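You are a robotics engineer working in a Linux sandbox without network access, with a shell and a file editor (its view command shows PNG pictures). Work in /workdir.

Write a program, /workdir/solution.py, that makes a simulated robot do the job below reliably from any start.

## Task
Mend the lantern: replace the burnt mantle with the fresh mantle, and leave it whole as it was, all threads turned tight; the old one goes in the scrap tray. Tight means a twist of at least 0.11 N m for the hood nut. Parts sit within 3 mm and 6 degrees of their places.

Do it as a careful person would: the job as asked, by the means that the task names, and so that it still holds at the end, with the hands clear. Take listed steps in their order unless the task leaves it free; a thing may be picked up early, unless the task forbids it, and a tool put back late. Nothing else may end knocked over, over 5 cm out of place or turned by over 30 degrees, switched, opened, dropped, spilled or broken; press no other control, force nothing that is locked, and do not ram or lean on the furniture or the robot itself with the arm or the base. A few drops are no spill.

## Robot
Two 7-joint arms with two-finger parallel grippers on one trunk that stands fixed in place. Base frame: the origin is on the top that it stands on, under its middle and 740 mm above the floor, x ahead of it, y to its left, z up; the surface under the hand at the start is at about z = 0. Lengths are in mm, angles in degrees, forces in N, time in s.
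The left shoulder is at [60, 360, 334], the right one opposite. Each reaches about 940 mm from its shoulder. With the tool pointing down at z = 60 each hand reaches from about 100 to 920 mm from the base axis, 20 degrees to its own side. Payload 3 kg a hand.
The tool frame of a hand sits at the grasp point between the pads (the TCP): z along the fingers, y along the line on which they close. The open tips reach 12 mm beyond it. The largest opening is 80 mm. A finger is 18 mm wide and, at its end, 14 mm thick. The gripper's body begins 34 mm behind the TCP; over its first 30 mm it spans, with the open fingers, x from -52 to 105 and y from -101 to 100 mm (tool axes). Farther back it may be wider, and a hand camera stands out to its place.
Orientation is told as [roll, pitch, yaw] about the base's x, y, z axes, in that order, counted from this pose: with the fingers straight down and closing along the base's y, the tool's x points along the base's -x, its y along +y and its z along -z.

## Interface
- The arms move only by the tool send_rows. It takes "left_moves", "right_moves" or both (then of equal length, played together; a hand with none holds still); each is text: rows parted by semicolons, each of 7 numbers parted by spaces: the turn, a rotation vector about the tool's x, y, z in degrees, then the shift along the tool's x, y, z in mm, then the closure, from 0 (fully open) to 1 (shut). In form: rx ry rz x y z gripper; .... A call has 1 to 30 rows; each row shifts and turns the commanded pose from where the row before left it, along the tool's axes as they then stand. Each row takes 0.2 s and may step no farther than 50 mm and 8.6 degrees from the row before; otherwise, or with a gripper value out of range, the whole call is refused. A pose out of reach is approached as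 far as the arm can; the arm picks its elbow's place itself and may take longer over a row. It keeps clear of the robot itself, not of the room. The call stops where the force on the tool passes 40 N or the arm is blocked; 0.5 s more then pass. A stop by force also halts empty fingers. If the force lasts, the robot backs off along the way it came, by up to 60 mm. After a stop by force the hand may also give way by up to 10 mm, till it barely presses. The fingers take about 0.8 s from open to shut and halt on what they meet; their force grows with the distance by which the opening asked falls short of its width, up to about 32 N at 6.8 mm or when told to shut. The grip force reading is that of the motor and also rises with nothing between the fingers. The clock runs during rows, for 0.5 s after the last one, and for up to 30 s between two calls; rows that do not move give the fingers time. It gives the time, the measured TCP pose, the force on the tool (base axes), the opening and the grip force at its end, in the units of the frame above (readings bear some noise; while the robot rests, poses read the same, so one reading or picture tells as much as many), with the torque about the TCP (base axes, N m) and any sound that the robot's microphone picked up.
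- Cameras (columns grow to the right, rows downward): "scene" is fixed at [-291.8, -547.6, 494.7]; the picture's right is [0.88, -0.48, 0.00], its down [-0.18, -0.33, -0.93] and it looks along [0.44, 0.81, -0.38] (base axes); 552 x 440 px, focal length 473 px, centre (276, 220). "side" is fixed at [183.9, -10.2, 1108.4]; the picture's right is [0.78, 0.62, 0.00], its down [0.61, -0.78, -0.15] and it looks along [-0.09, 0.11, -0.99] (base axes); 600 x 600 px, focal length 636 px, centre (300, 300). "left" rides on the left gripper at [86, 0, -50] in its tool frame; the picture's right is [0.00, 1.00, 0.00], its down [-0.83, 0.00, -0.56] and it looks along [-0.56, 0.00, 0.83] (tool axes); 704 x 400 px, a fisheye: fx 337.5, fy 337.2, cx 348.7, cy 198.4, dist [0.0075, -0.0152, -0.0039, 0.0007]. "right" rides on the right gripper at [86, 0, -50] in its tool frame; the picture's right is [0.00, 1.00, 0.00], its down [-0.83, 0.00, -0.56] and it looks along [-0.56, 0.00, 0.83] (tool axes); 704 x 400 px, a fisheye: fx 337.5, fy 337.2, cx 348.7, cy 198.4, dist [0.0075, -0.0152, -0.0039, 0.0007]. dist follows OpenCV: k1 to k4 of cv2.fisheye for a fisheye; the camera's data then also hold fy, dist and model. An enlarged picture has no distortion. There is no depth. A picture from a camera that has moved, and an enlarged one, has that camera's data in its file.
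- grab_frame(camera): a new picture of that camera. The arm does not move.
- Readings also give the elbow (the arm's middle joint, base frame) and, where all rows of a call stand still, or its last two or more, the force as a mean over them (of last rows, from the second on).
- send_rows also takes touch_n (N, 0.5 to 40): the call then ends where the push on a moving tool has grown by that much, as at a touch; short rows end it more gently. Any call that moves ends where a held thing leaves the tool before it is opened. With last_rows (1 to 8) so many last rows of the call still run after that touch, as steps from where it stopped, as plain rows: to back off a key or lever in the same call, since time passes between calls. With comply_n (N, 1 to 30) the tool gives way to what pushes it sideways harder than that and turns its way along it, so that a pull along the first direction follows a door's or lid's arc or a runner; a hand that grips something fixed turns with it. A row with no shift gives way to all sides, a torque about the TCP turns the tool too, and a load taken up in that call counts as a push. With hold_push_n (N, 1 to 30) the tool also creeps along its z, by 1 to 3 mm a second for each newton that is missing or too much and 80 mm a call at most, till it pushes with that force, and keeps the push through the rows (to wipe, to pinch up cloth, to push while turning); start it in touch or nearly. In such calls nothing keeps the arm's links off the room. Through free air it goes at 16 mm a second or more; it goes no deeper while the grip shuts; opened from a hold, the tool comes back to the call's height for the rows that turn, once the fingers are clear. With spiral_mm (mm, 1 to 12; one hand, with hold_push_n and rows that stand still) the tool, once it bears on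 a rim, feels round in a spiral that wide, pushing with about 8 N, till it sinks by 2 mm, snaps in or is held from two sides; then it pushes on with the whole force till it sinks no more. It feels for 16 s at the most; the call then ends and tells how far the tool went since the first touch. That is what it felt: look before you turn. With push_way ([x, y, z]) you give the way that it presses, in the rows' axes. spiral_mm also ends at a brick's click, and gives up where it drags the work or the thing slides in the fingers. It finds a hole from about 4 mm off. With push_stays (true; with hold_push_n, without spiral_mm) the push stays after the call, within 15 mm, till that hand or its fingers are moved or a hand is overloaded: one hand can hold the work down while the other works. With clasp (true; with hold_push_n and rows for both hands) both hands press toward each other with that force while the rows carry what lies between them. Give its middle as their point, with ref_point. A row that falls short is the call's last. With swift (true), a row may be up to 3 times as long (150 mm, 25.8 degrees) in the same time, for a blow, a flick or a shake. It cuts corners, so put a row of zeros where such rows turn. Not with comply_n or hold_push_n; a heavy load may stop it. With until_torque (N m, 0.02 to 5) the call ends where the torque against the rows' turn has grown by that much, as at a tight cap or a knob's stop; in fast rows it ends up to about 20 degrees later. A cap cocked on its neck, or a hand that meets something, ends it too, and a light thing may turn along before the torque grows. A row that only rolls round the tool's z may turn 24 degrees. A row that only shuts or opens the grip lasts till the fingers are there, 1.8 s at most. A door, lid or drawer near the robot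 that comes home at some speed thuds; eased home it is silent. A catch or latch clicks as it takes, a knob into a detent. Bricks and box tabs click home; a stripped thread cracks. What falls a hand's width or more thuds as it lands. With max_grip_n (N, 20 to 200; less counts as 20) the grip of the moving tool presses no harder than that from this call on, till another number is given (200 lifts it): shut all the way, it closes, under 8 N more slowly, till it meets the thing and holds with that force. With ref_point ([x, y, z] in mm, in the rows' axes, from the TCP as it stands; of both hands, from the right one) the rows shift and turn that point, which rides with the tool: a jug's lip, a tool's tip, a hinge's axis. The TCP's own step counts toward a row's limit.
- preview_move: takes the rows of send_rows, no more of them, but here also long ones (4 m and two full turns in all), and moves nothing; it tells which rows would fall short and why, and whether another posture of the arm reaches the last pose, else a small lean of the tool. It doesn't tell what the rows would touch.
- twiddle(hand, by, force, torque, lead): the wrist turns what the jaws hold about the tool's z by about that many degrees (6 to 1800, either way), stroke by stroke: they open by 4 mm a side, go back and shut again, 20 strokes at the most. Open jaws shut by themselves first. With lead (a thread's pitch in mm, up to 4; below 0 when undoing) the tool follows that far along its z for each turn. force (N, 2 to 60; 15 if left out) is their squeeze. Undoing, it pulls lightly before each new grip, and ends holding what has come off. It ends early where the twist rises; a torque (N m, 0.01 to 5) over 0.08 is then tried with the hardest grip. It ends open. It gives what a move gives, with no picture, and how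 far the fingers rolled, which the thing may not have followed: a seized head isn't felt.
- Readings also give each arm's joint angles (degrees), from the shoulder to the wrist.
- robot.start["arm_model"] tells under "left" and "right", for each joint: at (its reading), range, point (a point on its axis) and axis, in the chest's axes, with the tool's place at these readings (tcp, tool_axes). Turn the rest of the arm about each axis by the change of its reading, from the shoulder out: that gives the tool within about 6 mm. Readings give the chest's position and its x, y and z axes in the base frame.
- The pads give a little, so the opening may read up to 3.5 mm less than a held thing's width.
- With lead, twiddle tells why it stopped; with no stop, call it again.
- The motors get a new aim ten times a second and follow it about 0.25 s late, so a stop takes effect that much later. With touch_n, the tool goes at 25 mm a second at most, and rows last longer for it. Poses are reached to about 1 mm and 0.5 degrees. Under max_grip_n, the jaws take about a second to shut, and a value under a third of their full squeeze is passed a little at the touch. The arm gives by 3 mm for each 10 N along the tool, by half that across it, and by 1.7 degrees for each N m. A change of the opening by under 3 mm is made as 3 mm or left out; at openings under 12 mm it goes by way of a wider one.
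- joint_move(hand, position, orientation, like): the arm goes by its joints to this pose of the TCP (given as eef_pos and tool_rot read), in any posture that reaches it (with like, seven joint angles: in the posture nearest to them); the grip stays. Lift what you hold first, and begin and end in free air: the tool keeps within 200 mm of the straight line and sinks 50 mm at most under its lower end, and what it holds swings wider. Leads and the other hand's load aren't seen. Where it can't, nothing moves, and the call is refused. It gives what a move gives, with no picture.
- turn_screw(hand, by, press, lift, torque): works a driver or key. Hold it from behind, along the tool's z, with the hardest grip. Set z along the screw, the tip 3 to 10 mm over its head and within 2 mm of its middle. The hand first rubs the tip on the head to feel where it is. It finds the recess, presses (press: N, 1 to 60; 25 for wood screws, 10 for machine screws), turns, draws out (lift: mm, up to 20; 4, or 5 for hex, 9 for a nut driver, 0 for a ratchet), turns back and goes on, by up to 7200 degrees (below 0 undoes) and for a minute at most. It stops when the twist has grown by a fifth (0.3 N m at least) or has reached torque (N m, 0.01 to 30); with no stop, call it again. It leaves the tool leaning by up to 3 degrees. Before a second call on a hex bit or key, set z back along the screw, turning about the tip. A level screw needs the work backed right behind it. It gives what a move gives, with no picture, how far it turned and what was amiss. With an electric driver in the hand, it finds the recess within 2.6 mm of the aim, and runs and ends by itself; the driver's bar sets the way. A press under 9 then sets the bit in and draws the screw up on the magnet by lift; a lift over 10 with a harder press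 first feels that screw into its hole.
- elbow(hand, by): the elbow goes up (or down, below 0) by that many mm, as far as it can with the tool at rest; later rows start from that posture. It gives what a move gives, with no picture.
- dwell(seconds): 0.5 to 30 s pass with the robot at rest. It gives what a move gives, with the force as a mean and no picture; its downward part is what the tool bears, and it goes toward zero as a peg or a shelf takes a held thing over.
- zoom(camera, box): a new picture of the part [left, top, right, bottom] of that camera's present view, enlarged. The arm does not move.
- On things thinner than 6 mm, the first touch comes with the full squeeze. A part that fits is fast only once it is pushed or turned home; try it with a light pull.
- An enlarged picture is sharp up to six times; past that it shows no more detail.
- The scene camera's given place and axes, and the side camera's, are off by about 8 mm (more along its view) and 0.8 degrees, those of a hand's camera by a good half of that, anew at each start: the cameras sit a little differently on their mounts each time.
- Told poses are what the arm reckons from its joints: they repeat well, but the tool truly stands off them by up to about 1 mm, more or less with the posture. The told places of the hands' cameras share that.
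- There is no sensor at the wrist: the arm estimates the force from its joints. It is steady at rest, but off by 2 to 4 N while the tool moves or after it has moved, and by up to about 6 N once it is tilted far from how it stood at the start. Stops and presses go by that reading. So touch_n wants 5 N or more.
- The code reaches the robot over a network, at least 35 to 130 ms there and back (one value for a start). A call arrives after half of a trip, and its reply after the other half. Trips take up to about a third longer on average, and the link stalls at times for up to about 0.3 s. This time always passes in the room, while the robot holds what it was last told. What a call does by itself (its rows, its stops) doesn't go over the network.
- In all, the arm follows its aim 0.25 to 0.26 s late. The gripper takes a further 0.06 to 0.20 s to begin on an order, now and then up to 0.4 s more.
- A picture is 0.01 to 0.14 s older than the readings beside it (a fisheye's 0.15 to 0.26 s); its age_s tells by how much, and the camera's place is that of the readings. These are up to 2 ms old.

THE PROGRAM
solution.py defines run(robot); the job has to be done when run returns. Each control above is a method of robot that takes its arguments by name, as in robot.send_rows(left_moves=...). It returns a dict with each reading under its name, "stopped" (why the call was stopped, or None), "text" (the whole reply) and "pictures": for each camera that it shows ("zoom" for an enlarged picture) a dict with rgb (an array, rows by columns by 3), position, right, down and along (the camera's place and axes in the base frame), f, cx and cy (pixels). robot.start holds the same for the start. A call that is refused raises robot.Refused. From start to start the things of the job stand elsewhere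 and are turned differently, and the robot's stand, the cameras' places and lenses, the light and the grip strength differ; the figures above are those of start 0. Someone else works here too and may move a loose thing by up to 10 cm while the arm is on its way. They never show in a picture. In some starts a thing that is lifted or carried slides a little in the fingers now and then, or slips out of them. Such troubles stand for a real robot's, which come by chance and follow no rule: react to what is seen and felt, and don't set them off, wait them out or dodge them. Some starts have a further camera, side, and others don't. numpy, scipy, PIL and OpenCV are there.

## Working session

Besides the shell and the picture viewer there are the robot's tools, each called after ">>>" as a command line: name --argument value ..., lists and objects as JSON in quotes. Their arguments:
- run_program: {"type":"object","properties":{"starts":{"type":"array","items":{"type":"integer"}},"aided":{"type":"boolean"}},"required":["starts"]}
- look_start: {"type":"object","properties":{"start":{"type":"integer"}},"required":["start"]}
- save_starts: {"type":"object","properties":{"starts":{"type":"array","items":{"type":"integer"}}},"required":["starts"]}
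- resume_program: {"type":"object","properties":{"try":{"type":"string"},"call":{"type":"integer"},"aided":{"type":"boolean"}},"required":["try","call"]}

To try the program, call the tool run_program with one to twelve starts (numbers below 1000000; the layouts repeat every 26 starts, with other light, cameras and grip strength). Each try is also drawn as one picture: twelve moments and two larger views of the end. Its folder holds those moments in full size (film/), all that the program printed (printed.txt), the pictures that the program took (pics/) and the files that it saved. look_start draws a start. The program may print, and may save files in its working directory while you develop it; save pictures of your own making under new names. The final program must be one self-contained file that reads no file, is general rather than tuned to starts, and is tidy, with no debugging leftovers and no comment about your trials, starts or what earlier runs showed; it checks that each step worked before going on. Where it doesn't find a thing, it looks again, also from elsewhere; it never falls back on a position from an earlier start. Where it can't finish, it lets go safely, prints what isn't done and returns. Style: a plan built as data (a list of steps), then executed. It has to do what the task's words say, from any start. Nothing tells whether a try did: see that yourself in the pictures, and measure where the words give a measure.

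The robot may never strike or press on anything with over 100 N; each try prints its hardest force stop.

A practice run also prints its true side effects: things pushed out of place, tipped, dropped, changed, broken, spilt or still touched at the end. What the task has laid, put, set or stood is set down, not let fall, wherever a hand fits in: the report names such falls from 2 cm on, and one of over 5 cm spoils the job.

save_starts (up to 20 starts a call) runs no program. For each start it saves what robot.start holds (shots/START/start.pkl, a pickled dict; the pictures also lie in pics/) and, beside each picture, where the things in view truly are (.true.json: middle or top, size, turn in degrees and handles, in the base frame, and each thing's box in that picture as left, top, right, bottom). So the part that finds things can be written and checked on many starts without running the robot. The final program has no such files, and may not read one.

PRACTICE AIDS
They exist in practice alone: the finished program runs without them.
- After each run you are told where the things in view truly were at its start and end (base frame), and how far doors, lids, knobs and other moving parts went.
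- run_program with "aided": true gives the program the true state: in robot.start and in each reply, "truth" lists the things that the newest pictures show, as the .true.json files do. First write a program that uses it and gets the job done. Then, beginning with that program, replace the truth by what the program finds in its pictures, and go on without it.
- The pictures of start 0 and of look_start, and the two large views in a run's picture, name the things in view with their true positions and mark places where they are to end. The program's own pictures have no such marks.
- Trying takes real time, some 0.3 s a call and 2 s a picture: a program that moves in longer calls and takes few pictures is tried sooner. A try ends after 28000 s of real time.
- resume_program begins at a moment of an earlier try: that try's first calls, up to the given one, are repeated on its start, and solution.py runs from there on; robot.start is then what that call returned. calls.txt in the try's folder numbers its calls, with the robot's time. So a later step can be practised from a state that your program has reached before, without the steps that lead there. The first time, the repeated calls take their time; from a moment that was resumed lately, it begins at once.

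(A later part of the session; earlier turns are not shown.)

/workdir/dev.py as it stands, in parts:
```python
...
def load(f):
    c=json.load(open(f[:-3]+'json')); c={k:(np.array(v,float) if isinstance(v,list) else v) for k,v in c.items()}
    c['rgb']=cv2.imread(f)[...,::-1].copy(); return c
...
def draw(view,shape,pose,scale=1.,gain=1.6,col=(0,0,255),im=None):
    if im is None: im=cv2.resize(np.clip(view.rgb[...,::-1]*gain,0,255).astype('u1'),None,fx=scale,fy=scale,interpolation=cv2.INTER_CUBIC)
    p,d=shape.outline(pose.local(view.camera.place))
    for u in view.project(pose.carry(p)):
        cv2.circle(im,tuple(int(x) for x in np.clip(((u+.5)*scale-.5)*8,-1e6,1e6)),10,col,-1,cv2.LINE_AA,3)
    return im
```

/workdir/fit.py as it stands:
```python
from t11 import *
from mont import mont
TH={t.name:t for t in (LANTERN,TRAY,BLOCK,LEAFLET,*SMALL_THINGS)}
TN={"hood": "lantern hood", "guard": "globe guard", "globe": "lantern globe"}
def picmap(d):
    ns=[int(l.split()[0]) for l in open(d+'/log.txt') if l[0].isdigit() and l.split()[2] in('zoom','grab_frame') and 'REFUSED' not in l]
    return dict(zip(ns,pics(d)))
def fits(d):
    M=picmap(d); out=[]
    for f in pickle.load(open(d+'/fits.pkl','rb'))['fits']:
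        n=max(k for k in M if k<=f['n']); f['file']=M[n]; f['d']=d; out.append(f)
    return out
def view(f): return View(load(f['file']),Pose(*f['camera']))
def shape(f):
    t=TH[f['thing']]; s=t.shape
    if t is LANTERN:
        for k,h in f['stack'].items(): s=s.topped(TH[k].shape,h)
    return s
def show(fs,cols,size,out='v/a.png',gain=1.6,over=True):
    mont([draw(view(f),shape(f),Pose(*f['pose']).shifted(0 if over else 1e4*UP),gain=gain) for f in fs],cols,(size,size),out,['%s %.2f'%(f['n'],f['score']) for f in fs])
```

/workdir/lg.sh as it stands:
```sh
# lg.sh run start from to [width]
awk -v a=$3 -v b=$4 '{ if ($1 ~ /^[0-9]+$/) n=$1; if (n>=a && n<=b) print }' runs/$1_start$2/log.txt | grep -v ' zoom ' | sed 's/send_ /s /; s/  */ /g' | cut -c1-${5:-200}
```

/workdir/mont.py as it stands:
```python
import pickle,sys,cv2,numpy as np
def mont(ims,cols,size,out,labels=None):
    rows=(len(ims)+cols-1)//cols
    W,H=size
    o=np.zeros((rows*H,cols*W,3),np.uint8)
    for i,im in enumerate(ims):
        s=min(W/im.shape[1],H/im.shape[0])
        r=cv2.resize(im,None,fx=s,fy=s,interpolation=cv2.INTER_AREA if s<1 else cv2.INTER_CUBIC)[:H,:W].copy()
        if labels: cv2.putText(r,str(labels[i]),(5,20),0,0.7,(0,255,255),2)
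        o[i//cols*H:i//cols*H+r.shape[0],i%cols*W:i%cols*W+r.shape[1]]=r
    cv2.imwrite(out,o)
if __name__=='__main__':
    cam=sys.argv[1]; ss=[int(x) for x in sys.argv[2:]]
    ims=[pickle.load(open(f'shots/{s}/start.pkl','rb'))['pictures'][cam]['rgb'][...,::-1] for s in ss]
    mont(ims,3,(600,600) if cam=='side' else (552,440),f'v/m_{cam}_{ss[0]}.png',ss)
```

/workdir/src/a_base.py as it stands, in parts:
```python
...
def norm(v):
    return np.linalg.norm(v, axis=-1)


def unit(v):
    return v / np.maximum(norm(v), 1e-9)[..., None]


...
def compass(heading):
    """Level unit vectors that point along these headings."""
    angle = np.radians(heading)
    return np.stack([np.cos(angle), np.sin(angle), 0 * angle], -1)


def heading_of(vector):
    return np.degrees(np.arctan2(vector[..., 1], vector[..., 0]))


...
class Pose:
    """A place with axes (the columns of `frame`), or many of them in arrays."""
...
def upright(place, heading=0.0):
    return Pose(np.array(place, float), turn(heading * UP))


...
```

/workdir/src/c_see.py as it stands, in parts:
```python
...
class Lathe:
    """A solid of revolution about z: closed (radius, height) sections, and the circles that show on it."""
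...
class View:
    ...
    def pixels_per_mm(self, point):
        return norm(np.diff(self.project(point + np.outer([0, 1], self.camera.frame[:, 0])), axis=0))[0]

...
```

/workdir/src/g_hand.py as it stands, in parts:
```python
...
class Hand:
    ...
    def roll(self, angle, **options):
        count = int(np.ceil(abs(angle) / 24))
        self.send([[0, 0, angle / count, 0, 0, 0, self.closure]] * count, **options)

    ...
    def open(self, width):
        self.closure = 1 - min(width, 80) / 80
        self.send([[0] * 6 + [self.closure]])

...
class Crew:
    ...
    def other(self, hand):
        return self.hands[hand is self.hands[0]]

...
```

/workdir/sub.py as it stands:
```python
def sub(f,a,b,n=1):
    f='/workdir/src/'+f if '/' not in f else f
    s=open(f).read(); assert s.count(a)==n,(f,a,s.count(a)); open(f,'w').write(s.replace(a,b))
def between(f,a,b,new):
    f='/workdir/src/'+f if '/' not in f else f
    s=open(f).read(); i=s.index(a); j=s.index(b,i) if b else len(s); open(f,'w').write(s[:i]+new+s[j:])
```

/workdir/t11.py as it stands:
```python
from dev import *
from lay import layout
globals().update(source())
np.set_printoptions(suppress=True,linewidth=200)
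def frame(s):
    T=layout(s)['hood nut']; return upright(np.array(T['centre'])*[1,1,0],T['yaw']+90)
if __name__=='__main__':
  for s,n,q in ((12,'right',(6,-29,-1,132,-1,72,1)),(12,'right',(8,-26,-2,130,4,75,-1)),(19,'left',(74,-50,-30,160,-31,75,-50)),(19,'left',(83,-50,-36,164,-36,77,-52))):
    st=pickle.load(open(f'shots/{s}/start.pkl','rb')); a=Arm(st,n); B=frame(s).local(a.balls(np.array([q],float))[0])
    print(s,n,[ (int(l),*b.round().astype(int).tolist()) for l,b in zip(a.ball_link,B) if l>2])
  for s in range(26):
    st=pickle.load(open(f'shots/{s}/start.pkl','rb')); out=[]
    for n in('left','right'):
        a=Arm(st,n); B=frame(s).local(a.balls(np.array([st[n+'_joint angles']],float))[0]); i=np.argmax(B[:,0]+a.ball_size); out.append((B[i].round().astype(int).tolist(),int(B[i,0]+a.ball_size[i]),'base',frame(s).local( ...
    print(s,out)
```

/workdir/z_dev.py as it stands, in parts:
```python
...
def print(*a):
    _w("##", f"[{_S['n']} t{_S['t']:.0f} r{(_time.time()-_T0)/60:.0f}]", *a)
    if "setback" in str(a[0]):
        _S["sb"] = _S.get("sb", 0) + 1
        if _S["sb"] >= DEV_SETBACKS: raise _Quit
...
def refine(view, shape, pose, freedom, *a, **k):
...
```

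View /workdir/v/a.png

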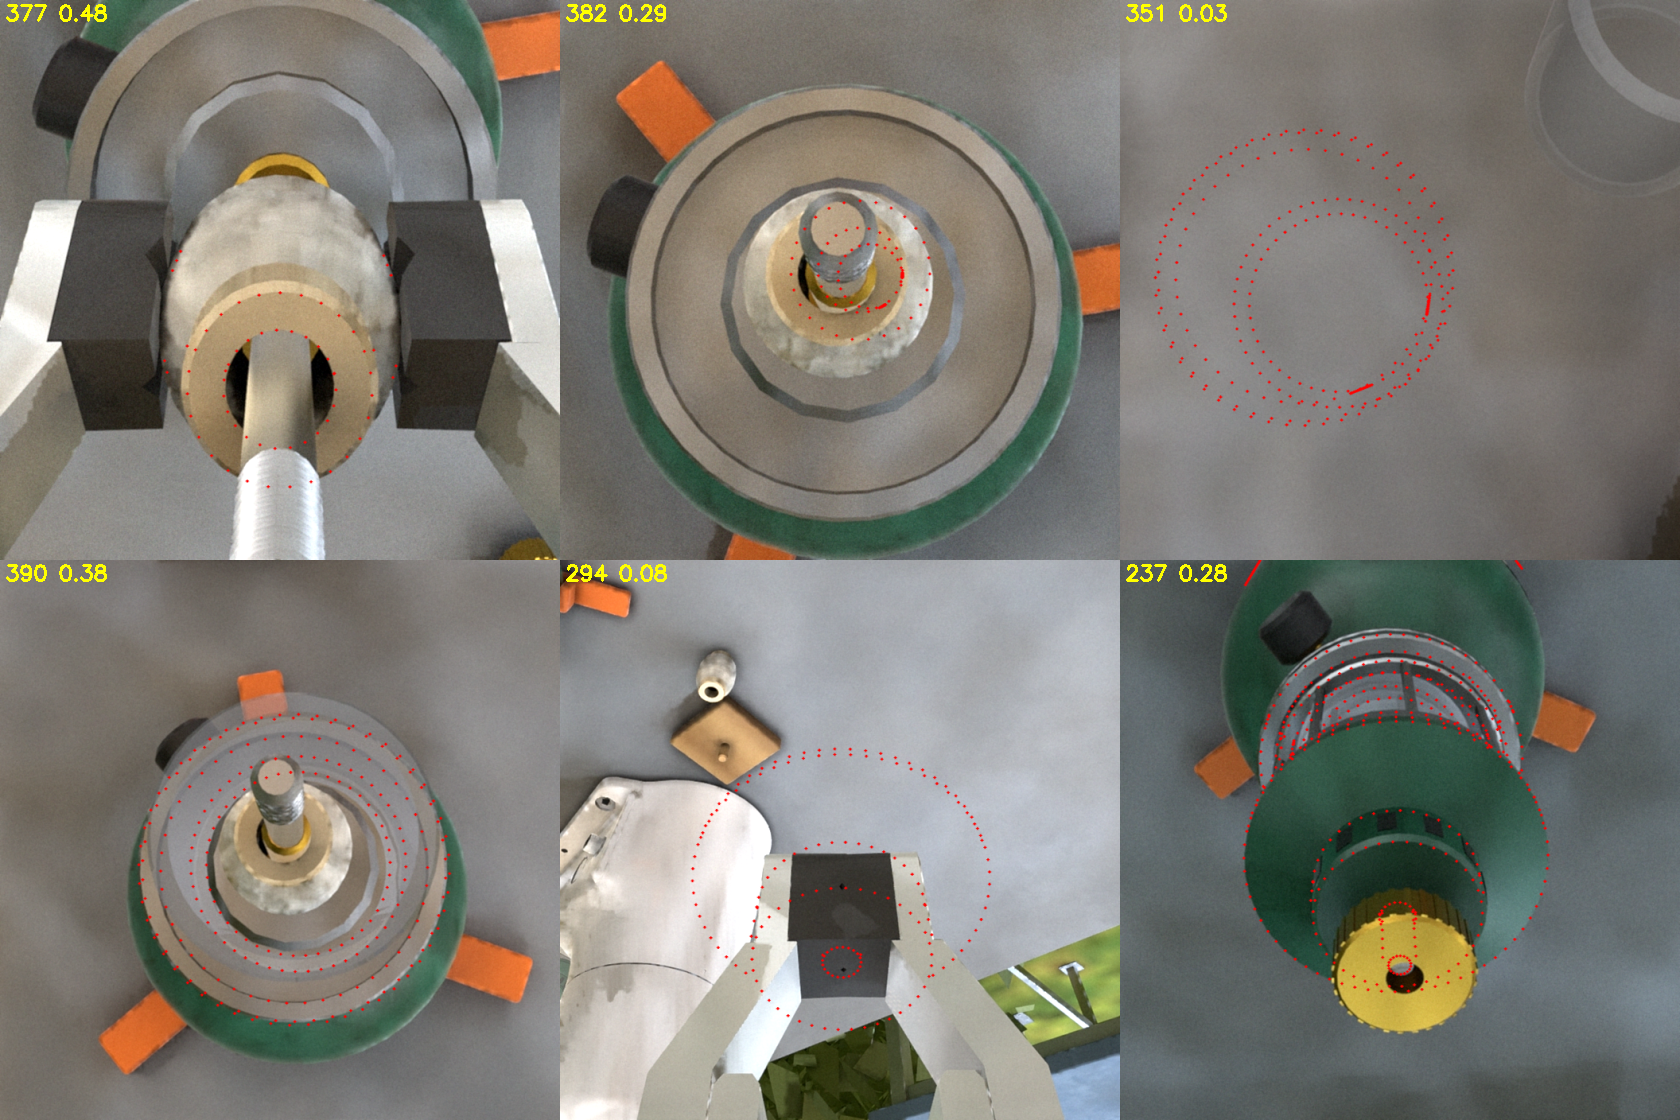

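```bash
cd /workdir && ./lg.sh 028 5 280 304 170; ./lg.sh 028 7 346 362 150
```

```text
280 left s t410 r6 (318.3,-29.0,82.0) h70 t1 F (1.8,0.9,-0.7) M (0.00,0.34,-0.12) w40.9 q 
 fit 281 hood nut foot (318.4,-29.9,-0.0) ax (0.00,0.00,1.00) yaw-30 moved (0.4,0.1,-0.0) score 0.64 ERR (-0.6,-0.9,-0.0) tilt0
## [281 t410 r12] take off the hood
282 left joint t415 r1 (319.0,-29.0,281.5) h70 t1 F (1.0,-0.4,1.0) M (0.18,0.15,-0.07) w40.9 q (49,-10,8,138,1,52,-54) 
283 left joint t417 r1 (159.5,-100.3,275.0) h20 t0 F (1.0,1.0,-0.5) M (-0.02,0.11,-0.01) w40.9 q (91,-9,-13,138,-3,51,-80) 
284 left preview_move every row is in reach
 route left of 6 cost 1.89 src (159,-100,187) goal (350,60,0) open 50 h20 t0 lift 245.0
285 left s t418 r1 (159.5,-100.1,275.0) h20 t0 F (1.2,0.8,-0.1) M (0.09,0.22,-0.02) w49.8 q 
 fit 286 lantern foot (159.3,-100.7,0.0) ax (0.00,0.00,1.00) yaw0 moved (-0.2,-0.7,-0.3) score 0.35 
287 left s t419 r1 (159.6,-100.3,274.9) h20 t0 F (0.7,0.8,0.0) M (0.03,0.21,-0.07) w49.8 q 
288 left s t422 r14 {'touch_n': 8} (159.1,-100.9,208.1) h20 t0 F (1.3,0.4,-0.1) M (0.00,0.27,0.07) w49.8 q 
289 left s t425 r1 {'max_grip_n': 20} (159.7,-100.7,208.4) h20 t0 F (-0.5,0.7,0.9) M (-0.12,0.20,0.12) w33.0 q 
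290 left s t426 r5 (159.2,-100.9,262.7) h20 t0 F (1.5,0.0,1.0) M (0.06,0.25,0.03) w22.1 q stopped in row 5 (left hand): the held thing left the tool; the commanded pose i
291 left s t428 r1 (159.2,-100.9,262.8) h20 t0 F (1.6,0.3,1.0) M (0.06,0.33,0.00) w0.0 q 
292 left s t431 r9 (307.9,-260.4,266.7) h50 t0 F (1.8,1.1,-1.8) M (-0.07,0.25,0.02) w0.0 q 
293 left s t432 r4 (350.4,-209.1,267.9) h50 t0 F (1.6,0.9,0.1) M (-0.03,0.23,0.03) w0.0 q 
 fit 294 hood foot (349.5,-210.3,240.6) ax (-0.00,-0.01,1.00) yaw30 moved (-0.9,-1.3,-4.8) score 0.06 ERR (189.5,-110.4,53.6) tilt0
 fit 294 hood foot (339.6,-223.7,244.8) ax (0.18,0.22,0.96) yaw29 moved (-10.7,-14.7,-0.6) score 0.08 ERR (181.6,-121.3,57.3) tilt0
## [294 t432 r12] setback: the hood is not seen in the fingers
295 left s t435 r1 (350.4,-209.3,267.8) h50 t0 F (1.5,0.9,0.0) M (-0.04,0.22,0.02) w12.0 q 
296 left joint t437 r1 (350.2,-208.8,270.0) h40 t20 F (-0.2,1.0,-0.6) M (-0.02,-0.04,-0.11) w12.0 q (64,22,5,97,-22,69,-62) 
 route left of 12 cost 0.09 src (350,-209,270) goal (350,-209,270) open 80 h40 t20 lift 0.0
297 left grab_frame 
 fit 298 hood foot (344.2,-201.4,-0.0) ax (0.00,0.00,1.00) yaw0 moved (-0.2,-0.3,-0.0) score 0.03 ERR (184.2,-101.4,-187.0) tilt0
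 fit 299 hood foot (131.5,-157.9,-0.1) ax (0.00,0.00,1.00) yaw2 moved (1.5,-2.9,-0.1) score 0.01 ERR (-28.5,-57.9,-187.1) tilt0
 fit 299 hood foot (134.5,-146.4,31.9) ax (-0.24,-0.97,0.00) yaw76 moved (1.6,-2.1,-0.1) score 0.21 ERR (-28.1,-57.1,-166.1) tilt0
 fit 299 hood foot (131.1,-145.4,32.4) ax (-0.35,-0.94,0.00) yaw70 moved (-4.4,0.1,0.4) score 0.17 ERR (-32.7,-55.7,-165.6) tilt0
300 left joint t442 r1 (230.0,0.3,439.9) h165 t30 F (0.3,0.3,0.0) M (0.09,0.03,0.07) w12.0 q (44,-15,9,118,21,101,37) 
 route left of 12 cost 0.09 src (230,0,440) goal (230,0,440) open 80 h165 t30 lift 0.0
301 left grab_frame 
 fit 302 hood foot (339.7,-202.6,-0.3) ax (0.00,0.00,1.00) yaw0 moved (-0.7,2.5,-0.3) score 0.03 ERR (179.7,-102.6,-187.3) tilt0
 fit 303 hood foot (124.7,-187.4,0.0) ax (0.00,0.00,1.00) yaw2 moved (-0.3,2.6,0.0) score 0.02 ERR (-35.3,-87.4,-187.0) tilt0
 fit 303 hood foot (134.4,-178.8,31.9) ax (-0.52,-0.85,0.00) yaw58 moved (-1.1,1.7,-0.1) score 0.25 ERR (-31.4,-88.1,-166.1) tilt0
 fit 303 hood foot (130.0,-175.5,31.9) ax (-0.66,-0.75,0.00) yaw49 moved (2.3,1.7,-0.1) score 0.25 ERR (-37.2,-83.7,-166.1) tilt0
 fit 304 hood foot (170.0,-42.4,-0.3) ax (0.00,0.00,1.00) yaw-1 moved (5.0,2.6,-0.3) score 0.05 ERR (10.0,57.6,-187.3) tilt0
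 fit 304 hood foot (101.8,-69.2,32.0) ax (0.59,-0.81,0.00) yaw126 moved (2.3,1.3,0.0) score 0.19 ERR (-51.7,21.9,-166.0) tilt0
 fit 304 hood foot (121.2,-163.3,32.2) ax (-0.92,-0.39,0.00) yaw23 moved (5.5,3.9,0.2) score 0.21 ERR (-49.0,-67.5,-165.8) tilt0
346 right joint t542 r1 (356.5,33.3,285.8) h120 t39 F (0.7,-1.7,-0.1) M (0.20,-0.11,0.03) w40.3 q (27,-8,16,139,54,53,68) 
347 right joint t543 r1 (308.7,-36.7,168.8) h184 t27 F (1.1,-0.3,-0.2) M (-0.02,-0.07,-0.03) w40.3 q (28,3,18,140,19,59,29) 
348 right joint t545 r1 (306.4,-136.8,96.0) h250 t42 F (-0.1,-0.3,-0.6) M (-0.15,-0.22,-0.05) w40.3 q (49,14,0,141,-15,66,-10) 
349 right preview_move every row is in reach
 route right of 12 cost 1.41 src (290,-180,-1) goal (309,121,131) open 64 h250 t42 lift 150.0
350 right s t546 r1 (306.3,-136.8,96.0) h250 t42 F (-0.1,-0.2,-0.6) M (-0.15,-0.21,-0.05) w63.4 q 
 fit 351 globe foot (306.2,-186.0,-0.4) ax (0.00,0.00,1.00) yaw30 moved (-0.2,-0.5,0.4) score 0.03 ERR (81.2,23.0,-0.9) tilt0
## [351 t546 r14] setback: the globe is not where it was expected
352 right s t548 r5 (316.7,-108.1,129.9) h250 t42 F (-0.3,-1.8,-2.5) M (-0.22,-0.19,-0.13) w63.4 q 
353 right joint t550 r1 (290.0,-179.6,269.8) h220 t34 F (-1.3,0.1,-1.6) M (-0.34,0.00,0.04) w63.4 q (42,-18,-3,146,-1,86,-0) 
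 route right of 12 cost 0.11 src (290,-180,270) goal (290,-180,270) open 80 h220 t34 lift 0.0
354 right grab_frame 
 fit 355 globe foot (274.8,-176.9,-0.6) ax (0.00,0.00,1.00) yaw30 moved (-5.5,0.6,0.3) score 0.03 ERR (49.8,32.1,-1.1) tilt0
 fit 356 globe foot (-10.6,-228.6,-0.1) ax (0.00,0.00,1.00) yaw2 moved (-0.6,1.4,-0.1) score 0.05 ERR (-235.6,-19.6,-0.6) tilt0
 fit 356 globe foot (-7.3,-220.6,23.7) ax (0.19,-0.98,0.00) yaw101 moved (4.8,-2.2,-0.3) score 0.21 ERR (-227.0,-38.6,-4.3) tilt0
 fit 356 globe foot (-9.8,-221.1,23.9) ax (0.19,-0.98,0.00) yaw101 moved (-4.8,-3.6,-0.1) score 0.21 ERR (-229.5,-39.1,-4.1) tilt0
 fit 357 globe foot (-44.6,-50.5,-0.1) ax (0.00,0.00,1.00) yaw7 moved (0.4,-0.5,-0.1) score 0.08 ERR (-269.6,158.5,-0.6) tilt0
 fit 357 globe foot (2.1,-56.7,24.1) ax (-0.50,-0.86,0.00) yaw60 moved (-1.7,-0.5,0.1) score 0.19 ERR (-236.8,128.5,-3.9) tilt0
 fit 357 globe foot (-14.2,-48.6,23.7) ax (-0.37,-0.93,0.00) yaw68 moved (3.6,-0.2,-0.3) score 0.14 ERR (-249.5,134.9,-4.3) tilt0
 fit 358 globe foot (144.5,-400.6,0.1) ax (0.00,0.00,1.00) yaw-1 moved (-0.5,-0.6,0.1) score 0.08 ERR (-80.5,-191.6,-0.4) tilt0
 fit 358 globe foot (110.7,-364.3,23.7) ax (0.72,-0.69,0.00) yaw136 moved (0.2,1.2,-0.3) score 0.18 ERR (-94.3,-174.3,-4.3) tilt0
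 fit 358 globe foot (187.7,-364.2,24.1) ax (-1.00,0.06,0.00) yaw-3 moved (0.2,-4.2,0.1) score 0.13 ERR (-64.8,-153.7,-3.9) tilt0
 fit 359 globe foot (34.7,-245.0,0.1) ax (0.00,0.00,1.00) yaw0 moved (-0.3,-0.0,0.1) score 0.09 ERR (-190.3,-36.0,-0.4) tilt0
 fit 359 globe foot (3.3,-218.4,24.1) ax (0.20,-0.98,0.00) yaw102 moved (0.4,0.0,0.1) score 0.21 ERR (-216.2,-36.4,-3.9) tilt0
 fit 359 globe foot (46.2,-209.2,23.8) ax (0.21,-0.98,0.00) yaw102 moved (-8.8,3.3,-0.2) score 0.19 ERR (-173.0,-27.1,-4.2) tilt0
 fit 360 globe foot (65.3,-37.9,-0.4) ax (0.00,0.00,1.00) yaw1 moved (0.3,-2.9,-0.4) score 0.12 ERR (-159.7,171.1,-0.9) tilt0
 fit 360 globe foot (161.2,-76.1,23.6) ax (-0.81,-0.59,0.00) yaw36 moved (2.4,0.2,-0.4) score 0.22 ERR (-85.9,116.7,-4.4) tilt0
 fit 360 globe foot (56.6,-80.4,24.1) ax (-1.00,0.01,0.00) yaw-1 moved (-0.9,-0.4,0.1) score 0.08 ERR (-195.9,128.9,-3.9) tilt0
 fit 361 globe foot (73.3,32.6,-0.2) ax (0.00,0.00,1.00) yaw4 moved (-1.7,-2.4,-0.2) score 0.10 ERR (-151.7,241.6,-0.7) tilt0
 fit 361 globe foot (91.2,63.0,24.0) ax (-0.75,-0.66,0.00) yaw41 moved (1.8,-1.5,0.0) score 0.15 ERR (-154.5,253.8,-4.0) tilt0
 fit 361 globe foot (107.0,45.0,24.3) ax (-0.79,-0.61,0.00) yaw38 moved (-1.8,6.3,0.3) score 0.13 ERR (-139.8,237.2,-3.7) tilt0
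 fit 362 globe foot (326.8,-474.6,-0.1) ax (0.00,0.00,1.00) yaw-6 moved (1.8,0.4,-0.1) score 0.06 ERR (101.8,-265.6,-0.6) tilt0
 fit 362 globe foot (231.6,-404.6,24.2) ax (-0.33,-0.94,0.00) yaw71 moved (-0.5,-1.1,0.2) score 0.07 ERR (-2.6,-221.5,-3.8) tilt0
 fit 362 globe foot (313.2,-429.0,24.1) ax (-1.00,0.00,0.00) yaw-0 moved (0.7,1.0,0.1) score 0.05 ERR (60.7,-219.9,-3.9) tilt0
```

```bash
cd /workdir && cat > e.py <<'EOF'
from sub import *
between('c_see.py','class Lathe:','class Panel:','''class Lathe:
    """A solid of revolution about z, given by closed (radius, height) sections.

    `circles` are its sharp edges; `bulges` are circles that only show where the sight grazes them."""

    def __init__(self, sections, circles, bulges=(), clear=False):
        self.sections = [np.array(section, float) for section in sections]
        self.circles, self.bulges = np.array(circles, float), np.reshape(bulges, (-1, 2))
        self.radius, self.height = np.concatenate(self.sections + [self.circles]).max(0)
        self.solid = np.zeros((int(self.height * 4) + 3, int(self.radius * 4) + 3), np.uint8)
        for section in () if clear else self.sections:
            cv2.fillPoly(self.solid, [np.round(section * 4 + [0, 1]).astype(np.int32)], 1)
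        self.solid = cv2.erode(self.solid, np.ones((3, 3)))

    def topped(self, other, height):
        lift = [0, height]
        return Lathe(self.sections + [section + lift for section in other.sections if other.solid.any()],
                     np.r_[self.circles, other.circles + lift], np.r_[self.bulges, other.bulges + lift])

    def hides(self, points, ways):
        """Which rays from these points run into the solid."""
        rays = points[:, None] + unit(ways)[:, None] * np.arange(1, 1.2 * self.height + self.radius, 1.5)[:, None]
        return ndimage.map_coordinates(self.solid, [rays[..., 2] * 4 + 1, norm(rays[..., :2]) * 4], order=0).any(1)

    def outline(self, eye):
        """Points and directions of the edges that are seen from `eye`."""
        points, directions = [], []
        for index, (radius, height) in enumerate(np.r_[self.circles, self.bulges]):
            angles = np.linspace(0, 360, int(16 + 1.5 * radius), endpoint=False)
            ring = radius * compass(angles) + height * UP
            shown = slice(None) if index < len(self.circles) else ~self.hides(ring, ring - eye)
            points.append(ring[shown])
            directions.append(compass(angles + 90)[shown])
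        for section in self.sections:
            for a, b in zip(section, np.roll(section, -1, 0)):
                (outward, upward), count = unit(b - a), int(norm(b - a) / 3)
                across = upward * np.hypot(*eye[:2])
                grazing = upward * a[0] + outward * (eye[2] - a[1])
                if count and min(a[0], b[0]) > 0 and abs(grazing) < abs(across):
                    for side in (-1, 1):
                        radial = compass(heading_of(eye) + side * np.degrees(np.arccos(grazing / across)))
                        along = a + np.outer((np.arange(count) + 0.5) / count, b - a)
                        points.append(along @ [radial, UP])
                        directions.append(np.tile(outward * radial + upward * UP, (count, 1)))
        points, directions = np.concatenate(points), np.concatenate(directions)
        seen = ~self.hides(points, eye - points)
        return points[seen], directions[seen]


''')
EOF
python3 e.py; cat t18.py; cat > t24.py <<'EOF'
from fit import *
import sys
F=[f for s in range(12) if os.path.exists(f'runs/028_start{s}/fits.pkl') for f in fits(f'runs/028_start{s}') if f['thing']=='fresh mantle' and f['score']>0.28 and len(f['args'])!=9]
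F=[f for f in F if norm(f['camera'][0]-f['pose'][0])<220 and f['score']>0.45]
print(len(F)); pickle.dump(F,open('/tmp/F.pkl','wb'))
sel=F[::max(1,len(F)//12)][:12]
mont([draw(view(f),MANTLE_SHAPE,Pose(*f['pose']),gain=1.5) for f in sel],4,(450,450),'v/a.png',['%s %.2f'%(f['n'],f['score']) for f in sel])
EOF
python3 t24.py
```

```text
from fit import *
import sys
F=[f for s in (0,6,13,14) for f in fits(f'runs/026_start{s}')]
def good(name):
    out=[]
    for f in F:
        if f['thing']!=name: continue
        p=Pose(*f['pose']); h=TH[name].shape.height; mid=p.place+p.axis*h/2
        for n in ([TN.get(name,name)] if name!='fresh mantle' else [name,'burnt mantle']):
            t=f['truth'].get(n)
            if t and norm(mid-t['centre'])<6 and norm(f['camera'][0]-mid)<230: out.append((f,p,np.array(t['centre'])-mid))
    return out
if __name__=='__main__':
  for name,hs,rs in (('guard',(0,8,47,58),(25.5,31.1)),('globe',(0,55),(19.5,25.1)),('hood nut',(14,),(10,13.1))):
    G=good(name); print(name,len(G)); R=np.arange(*rs,.2); print('   r',*['%4.1f'%r for r in R])
    acc={h:[] for h in hs}
    for f,p,e in G:
        if p.place[2]>100: continue
        V=view(f); ray=unit(p.place-V.camera.place); p=p.shifted(ray*-p.place[2]/ray[2])
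        p,sc=refine(V,TH[name].shape,p,np.array([1,1,0,0,0,0]),blurs=(.5,.25))
        for h in hs:
            a=np.arange(0,360,4.); acc[h].append([V.agreement((r*compass(a)+h*UP,compass(a+90)),in_a_row([p]),.15)[0] for r in R])
    for h in hs: print('h%3d'%h,*['%4.0f'%(100*x) for x in np.mean(acc[h],0)],len(acc[h]))
33
```

View /workdir/v/a.png

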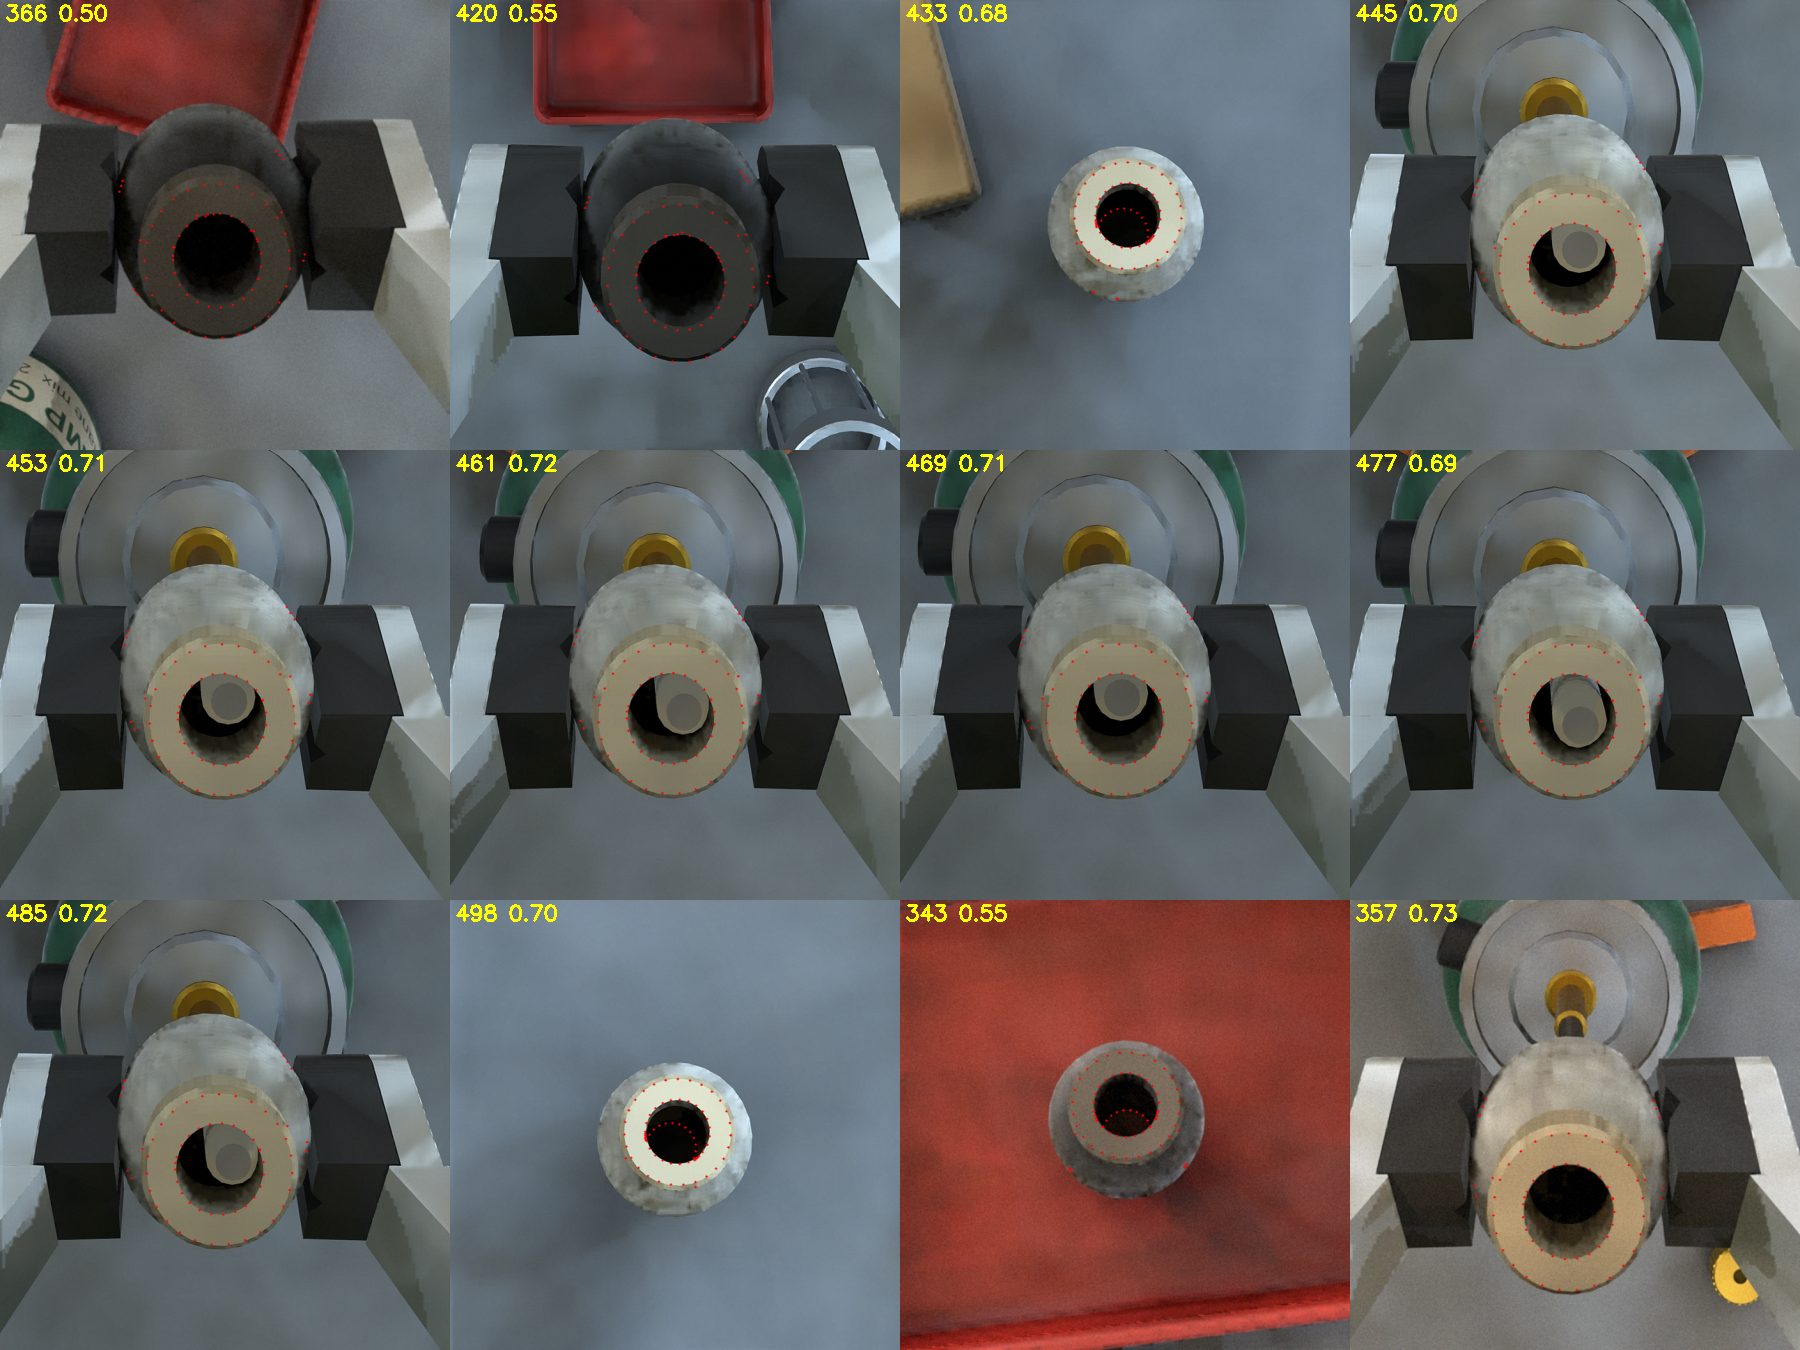

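```bash
cd /workdir && cat > t25.py <<'EOF'
from fit import *
F=pickle.load(open('/tmp/F.pkl','rb')); F=[f for f in F if not(f['d'].endswith('start1') and 449<f['n']<490)]
print(len(F))
def mk(R,r,z0,p,n=7):
    u=np.linspace(-1,1,n); b=[(R-(R-r)*abs(x)**p,19+x*(19-z0)) for x in u]
    return Lathe([[(4.75,0),(8.5,0),(8.5,z0),*b,(8.5,38-z0),(8.5,38),(4.75,38)]],[(4.75,0),(7.8,0),(7.8,38),(4.75,38)],b[1:-1])
V=[view(f) for f in F]
def ev(S,out=None):
    sc=[]
    for f,v in zip(F,V):
        p=Pose(*f['pose']); stand=p.place[2]<30
        if stand: p=upright(p.place)
        q,s=refine(v,S,p,np.array([1,1,2,0,0,0]) if stand else np.array([1,1,2,3,3,0]),blurs=(.5,.25)); sc.append(s)
        if out is not None: out.append((v,q,s))
    return np.mean(sc)
if __name__=='__main__':
  print('old',ev(MANTLE_SHAPE))
  for R,r,z0,p in ((12.5,8.5,4,2),(12.2,8.5,4,2),(12.8,8.5,4,2),(12.5,8.5,5.5,2),(12.5,8.5,3,2),(12.5,7.5,4,2),(12.5,8.5,4,2.5),(12.5,8.5,4,1.7)): print(R,r,z0,p,'%.3f'%ev(mk(R,r,z0,p)),flush=True)
EOF
python3 t25.py
```

```text
24
old 0.637738791201982
12.5 8.5 4 2 0.565
12.2 8.5 4 2 0.548
12.8 8.5 4 2 0.579
12.5 8.5 5.5 2 0.567
12.5 8.5 3 2 0.571
12.5 7.5 4 2 0.574
12.5 8.5 4 2.5 0.580
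12.5 8.5 4 1.7 0.568
```

```bash
cd /workdir && cat > t26.py <<'EOF'
from t25 import *
from scipy.optimize import minimize
best=None
for a in ((13,8.5,4,2),(13.3,8.5,4,2),(13,7.5,4,2),(13,8.5,5.5,2),(13,8,5,2.5),(13,9.5,5,2),(12.8,8.5,4,3)): print(a,'%.3f'%ev(mk(*a)),flush=True)
o=[]; S=mk(13,8.5,4,2); ev(S,o); sel=o[::3][:8]
mont([draw(v,S,q,gain=1.5) for v,q,s in sel],4,(450,450),'v/a.png',['%.2f'%s for v,q,s in sel])
EOF
python3 t26.py
```

```text
24
(13, 8.5, 4, 2) 0.597
(13.3, 8.5, 4, 2) 0.578
(13, 7.5, 4, 2) 0.599
(13, 8.5, 5.5, 2) 0.595
(13, 8, 5, 2.5) 0.616
(13, 9.5, 5, 2) 0.598
(12.8, 8.5, 4, 3) 0.631
```

View /workdir/v/a.png

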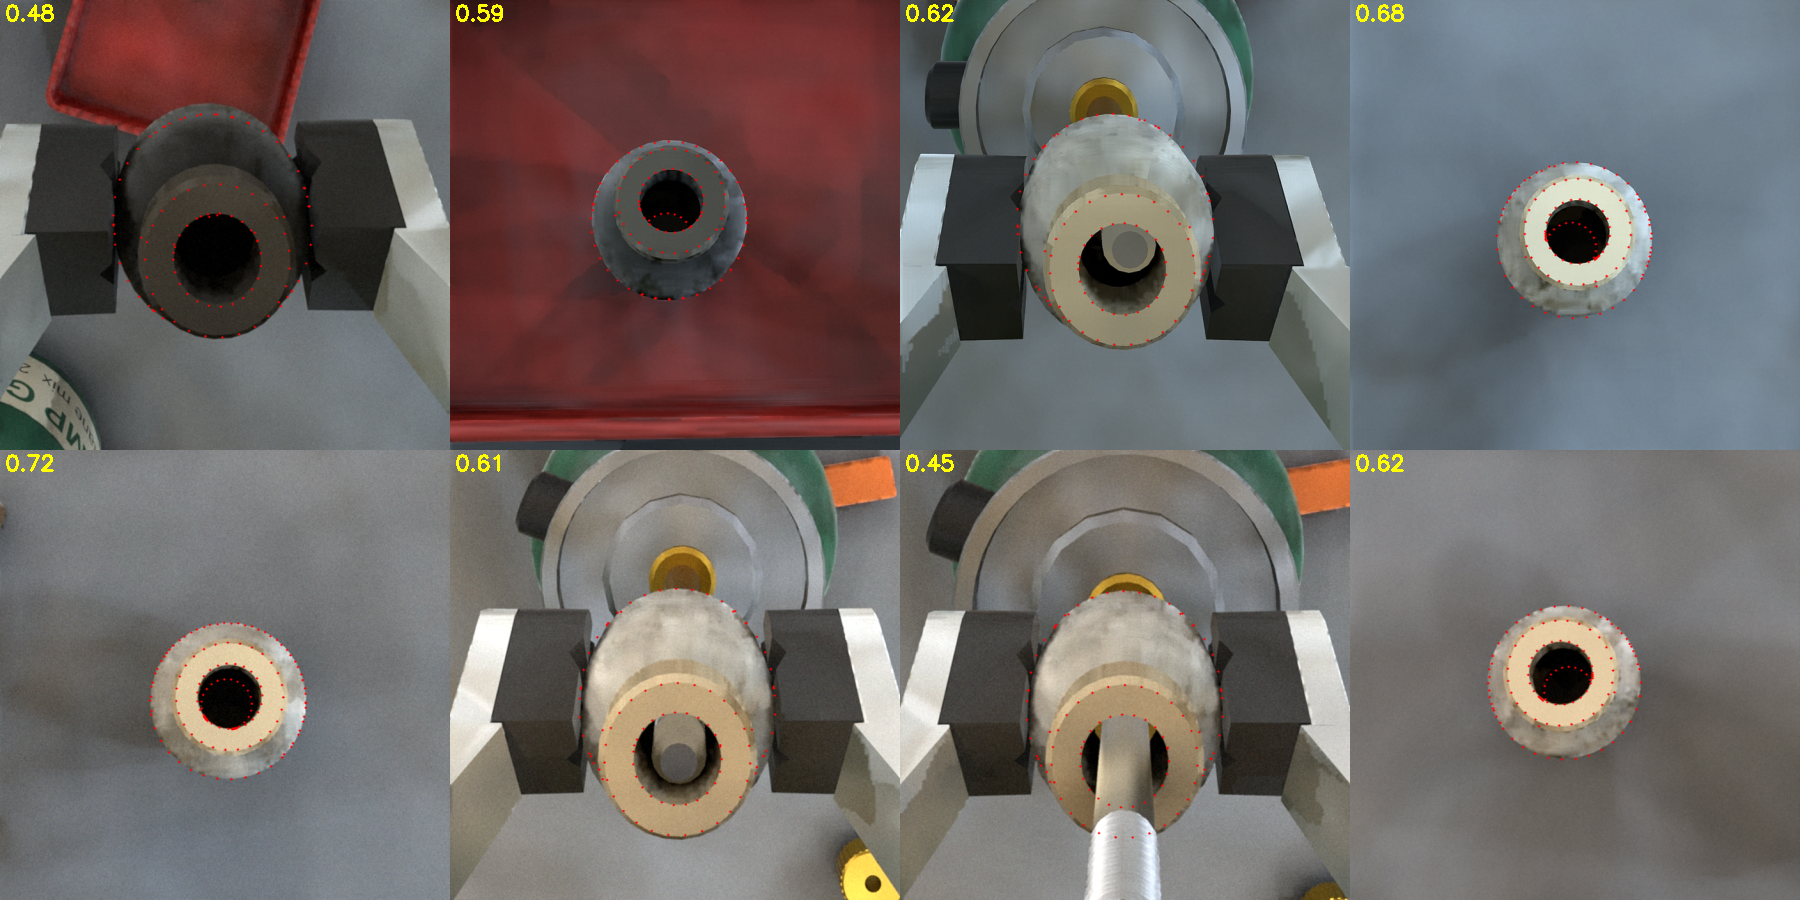

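```bash
cd /workdir && cat > t27.py <<'EOF'
from t25 import *
G=[]
for d in sorted(glob.glob('runs/02[4-8]_start*')):
    if int(d.split('start')[1])%26 in (2,19,25) and os.path.exists(d+'/fits.pkl'):
        try: G+=[f for f in fits(d) if f['thing']=='fresh mantle' and abs(f['pose'][1][2,2])<.3 and f['score']>.4 and 'fresh mantle' in f['truth'] and norm(f['pose'][0]-f['truth']['fresh mantle']['centre'])<26]
        except Exception as e: pass
G=[f for f in G if load(f['file']).get('model')!='fisheye']
G.sort(key=lambda f:-view(f).pixels_per_mm(f['pose'][0])); print([(f['d'],f['n'],round(norm(f['camera'][0]-f['pose'][0]))) for f in G[:4]])
S=mk(12.8,8.5,4,3); o=[]
for f in G[:3]:
    v=view(f); q,s=refine(v,S,Pose(*f['pose']),np.array([1,1,1,0,0,3]),blurs=(.5,.25)); o.append((v,q,s))
mont([draw(v,S,q,gain=1.3) for v,q,s in o],3,(600,600),'v/a.png',['%.2f'%s for v,q,s in o])
EOF
python3 t27.py
```

```text
24
[('runs/028_start2', 106, 515), ('runs/028_start2', 92, 515), ('runs/028_start2', 92, 515)]
```

View /workdir/v/a.png

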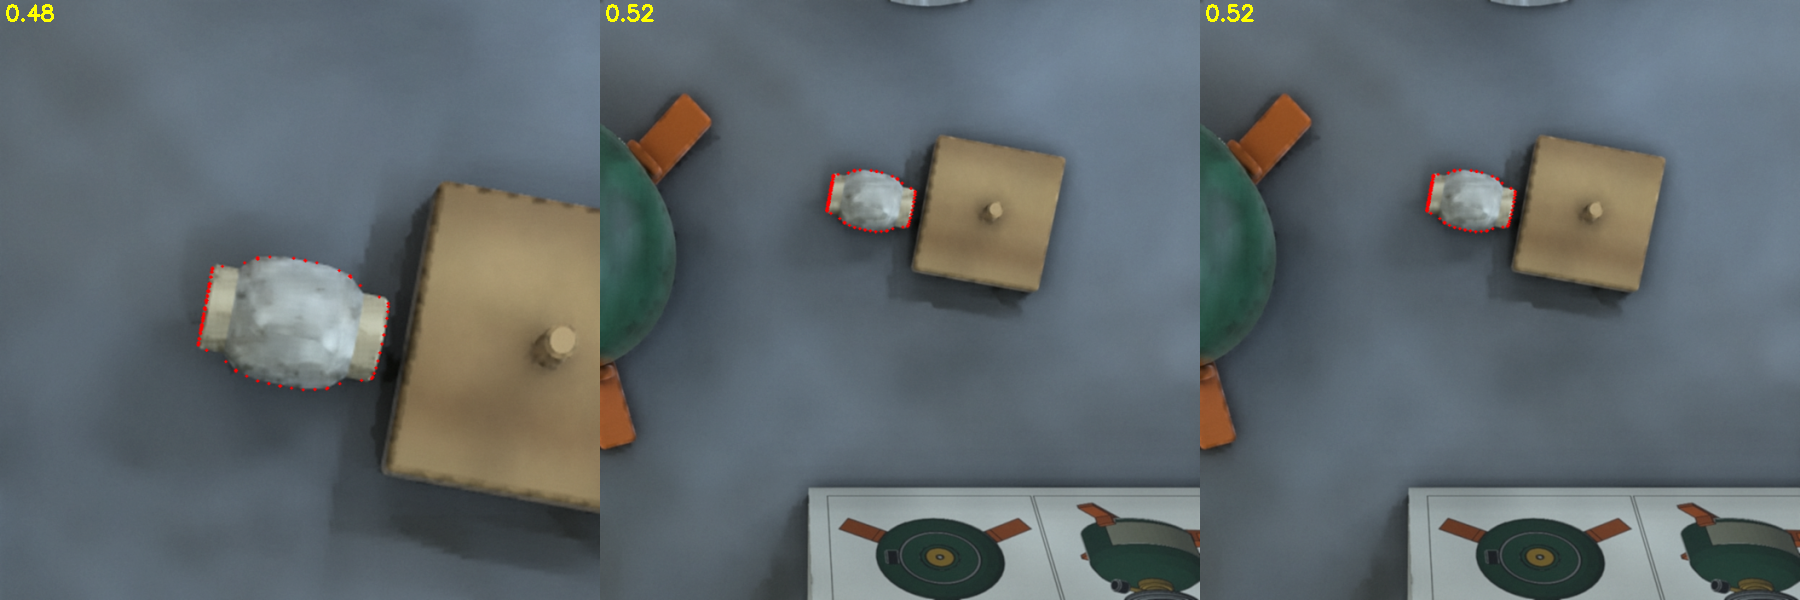

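```bash
cd /workdir && cat > t26.py <<'EOF'
from t25 import *
def mk2(R,r1,r2,z2,c=8.4,z0=5.5,top=7.8,bore=4.75):
    h=[(r2,z2),(r1,13)]; b=h+[(R,19)]+[(r,38-z) for r,z in h[::-1]]
    return Lathe([[(bore,0),(c,0),(c,z0),*b,(c,38-z0),(c,38),(bore,38)]],[(bore,0),(top,0),(top,38),(bore,38)],b)
x=np.array([13,12.5,11,8,8.4,5.5,7.8,4.75]); best=ev(mk2(*x)); print(best)
for rnd in range(2):
  for i,d in ((0,.25),(1,.25),(2,.4),(3,1),(6,.15),(7,.12)):
    for s in (1,-1):
        y=x.copy(); y[i]+=s*d/(1+rnd); v=ev(mk2(*y))
        if v>best: best,x=v,y; break
  print(x,best,flush=True)
EOF
timeout 560 python3 t26.py
```

```text
24
0.5975371600769385
[12.75 12.5  11.4   8.    8.4   5.5   7.95  4.75] 0.6439868990341341
[12.875 12.5   11.4    8.     8.4    5.5    7.95   4.75 ] 0.659920156580276
```

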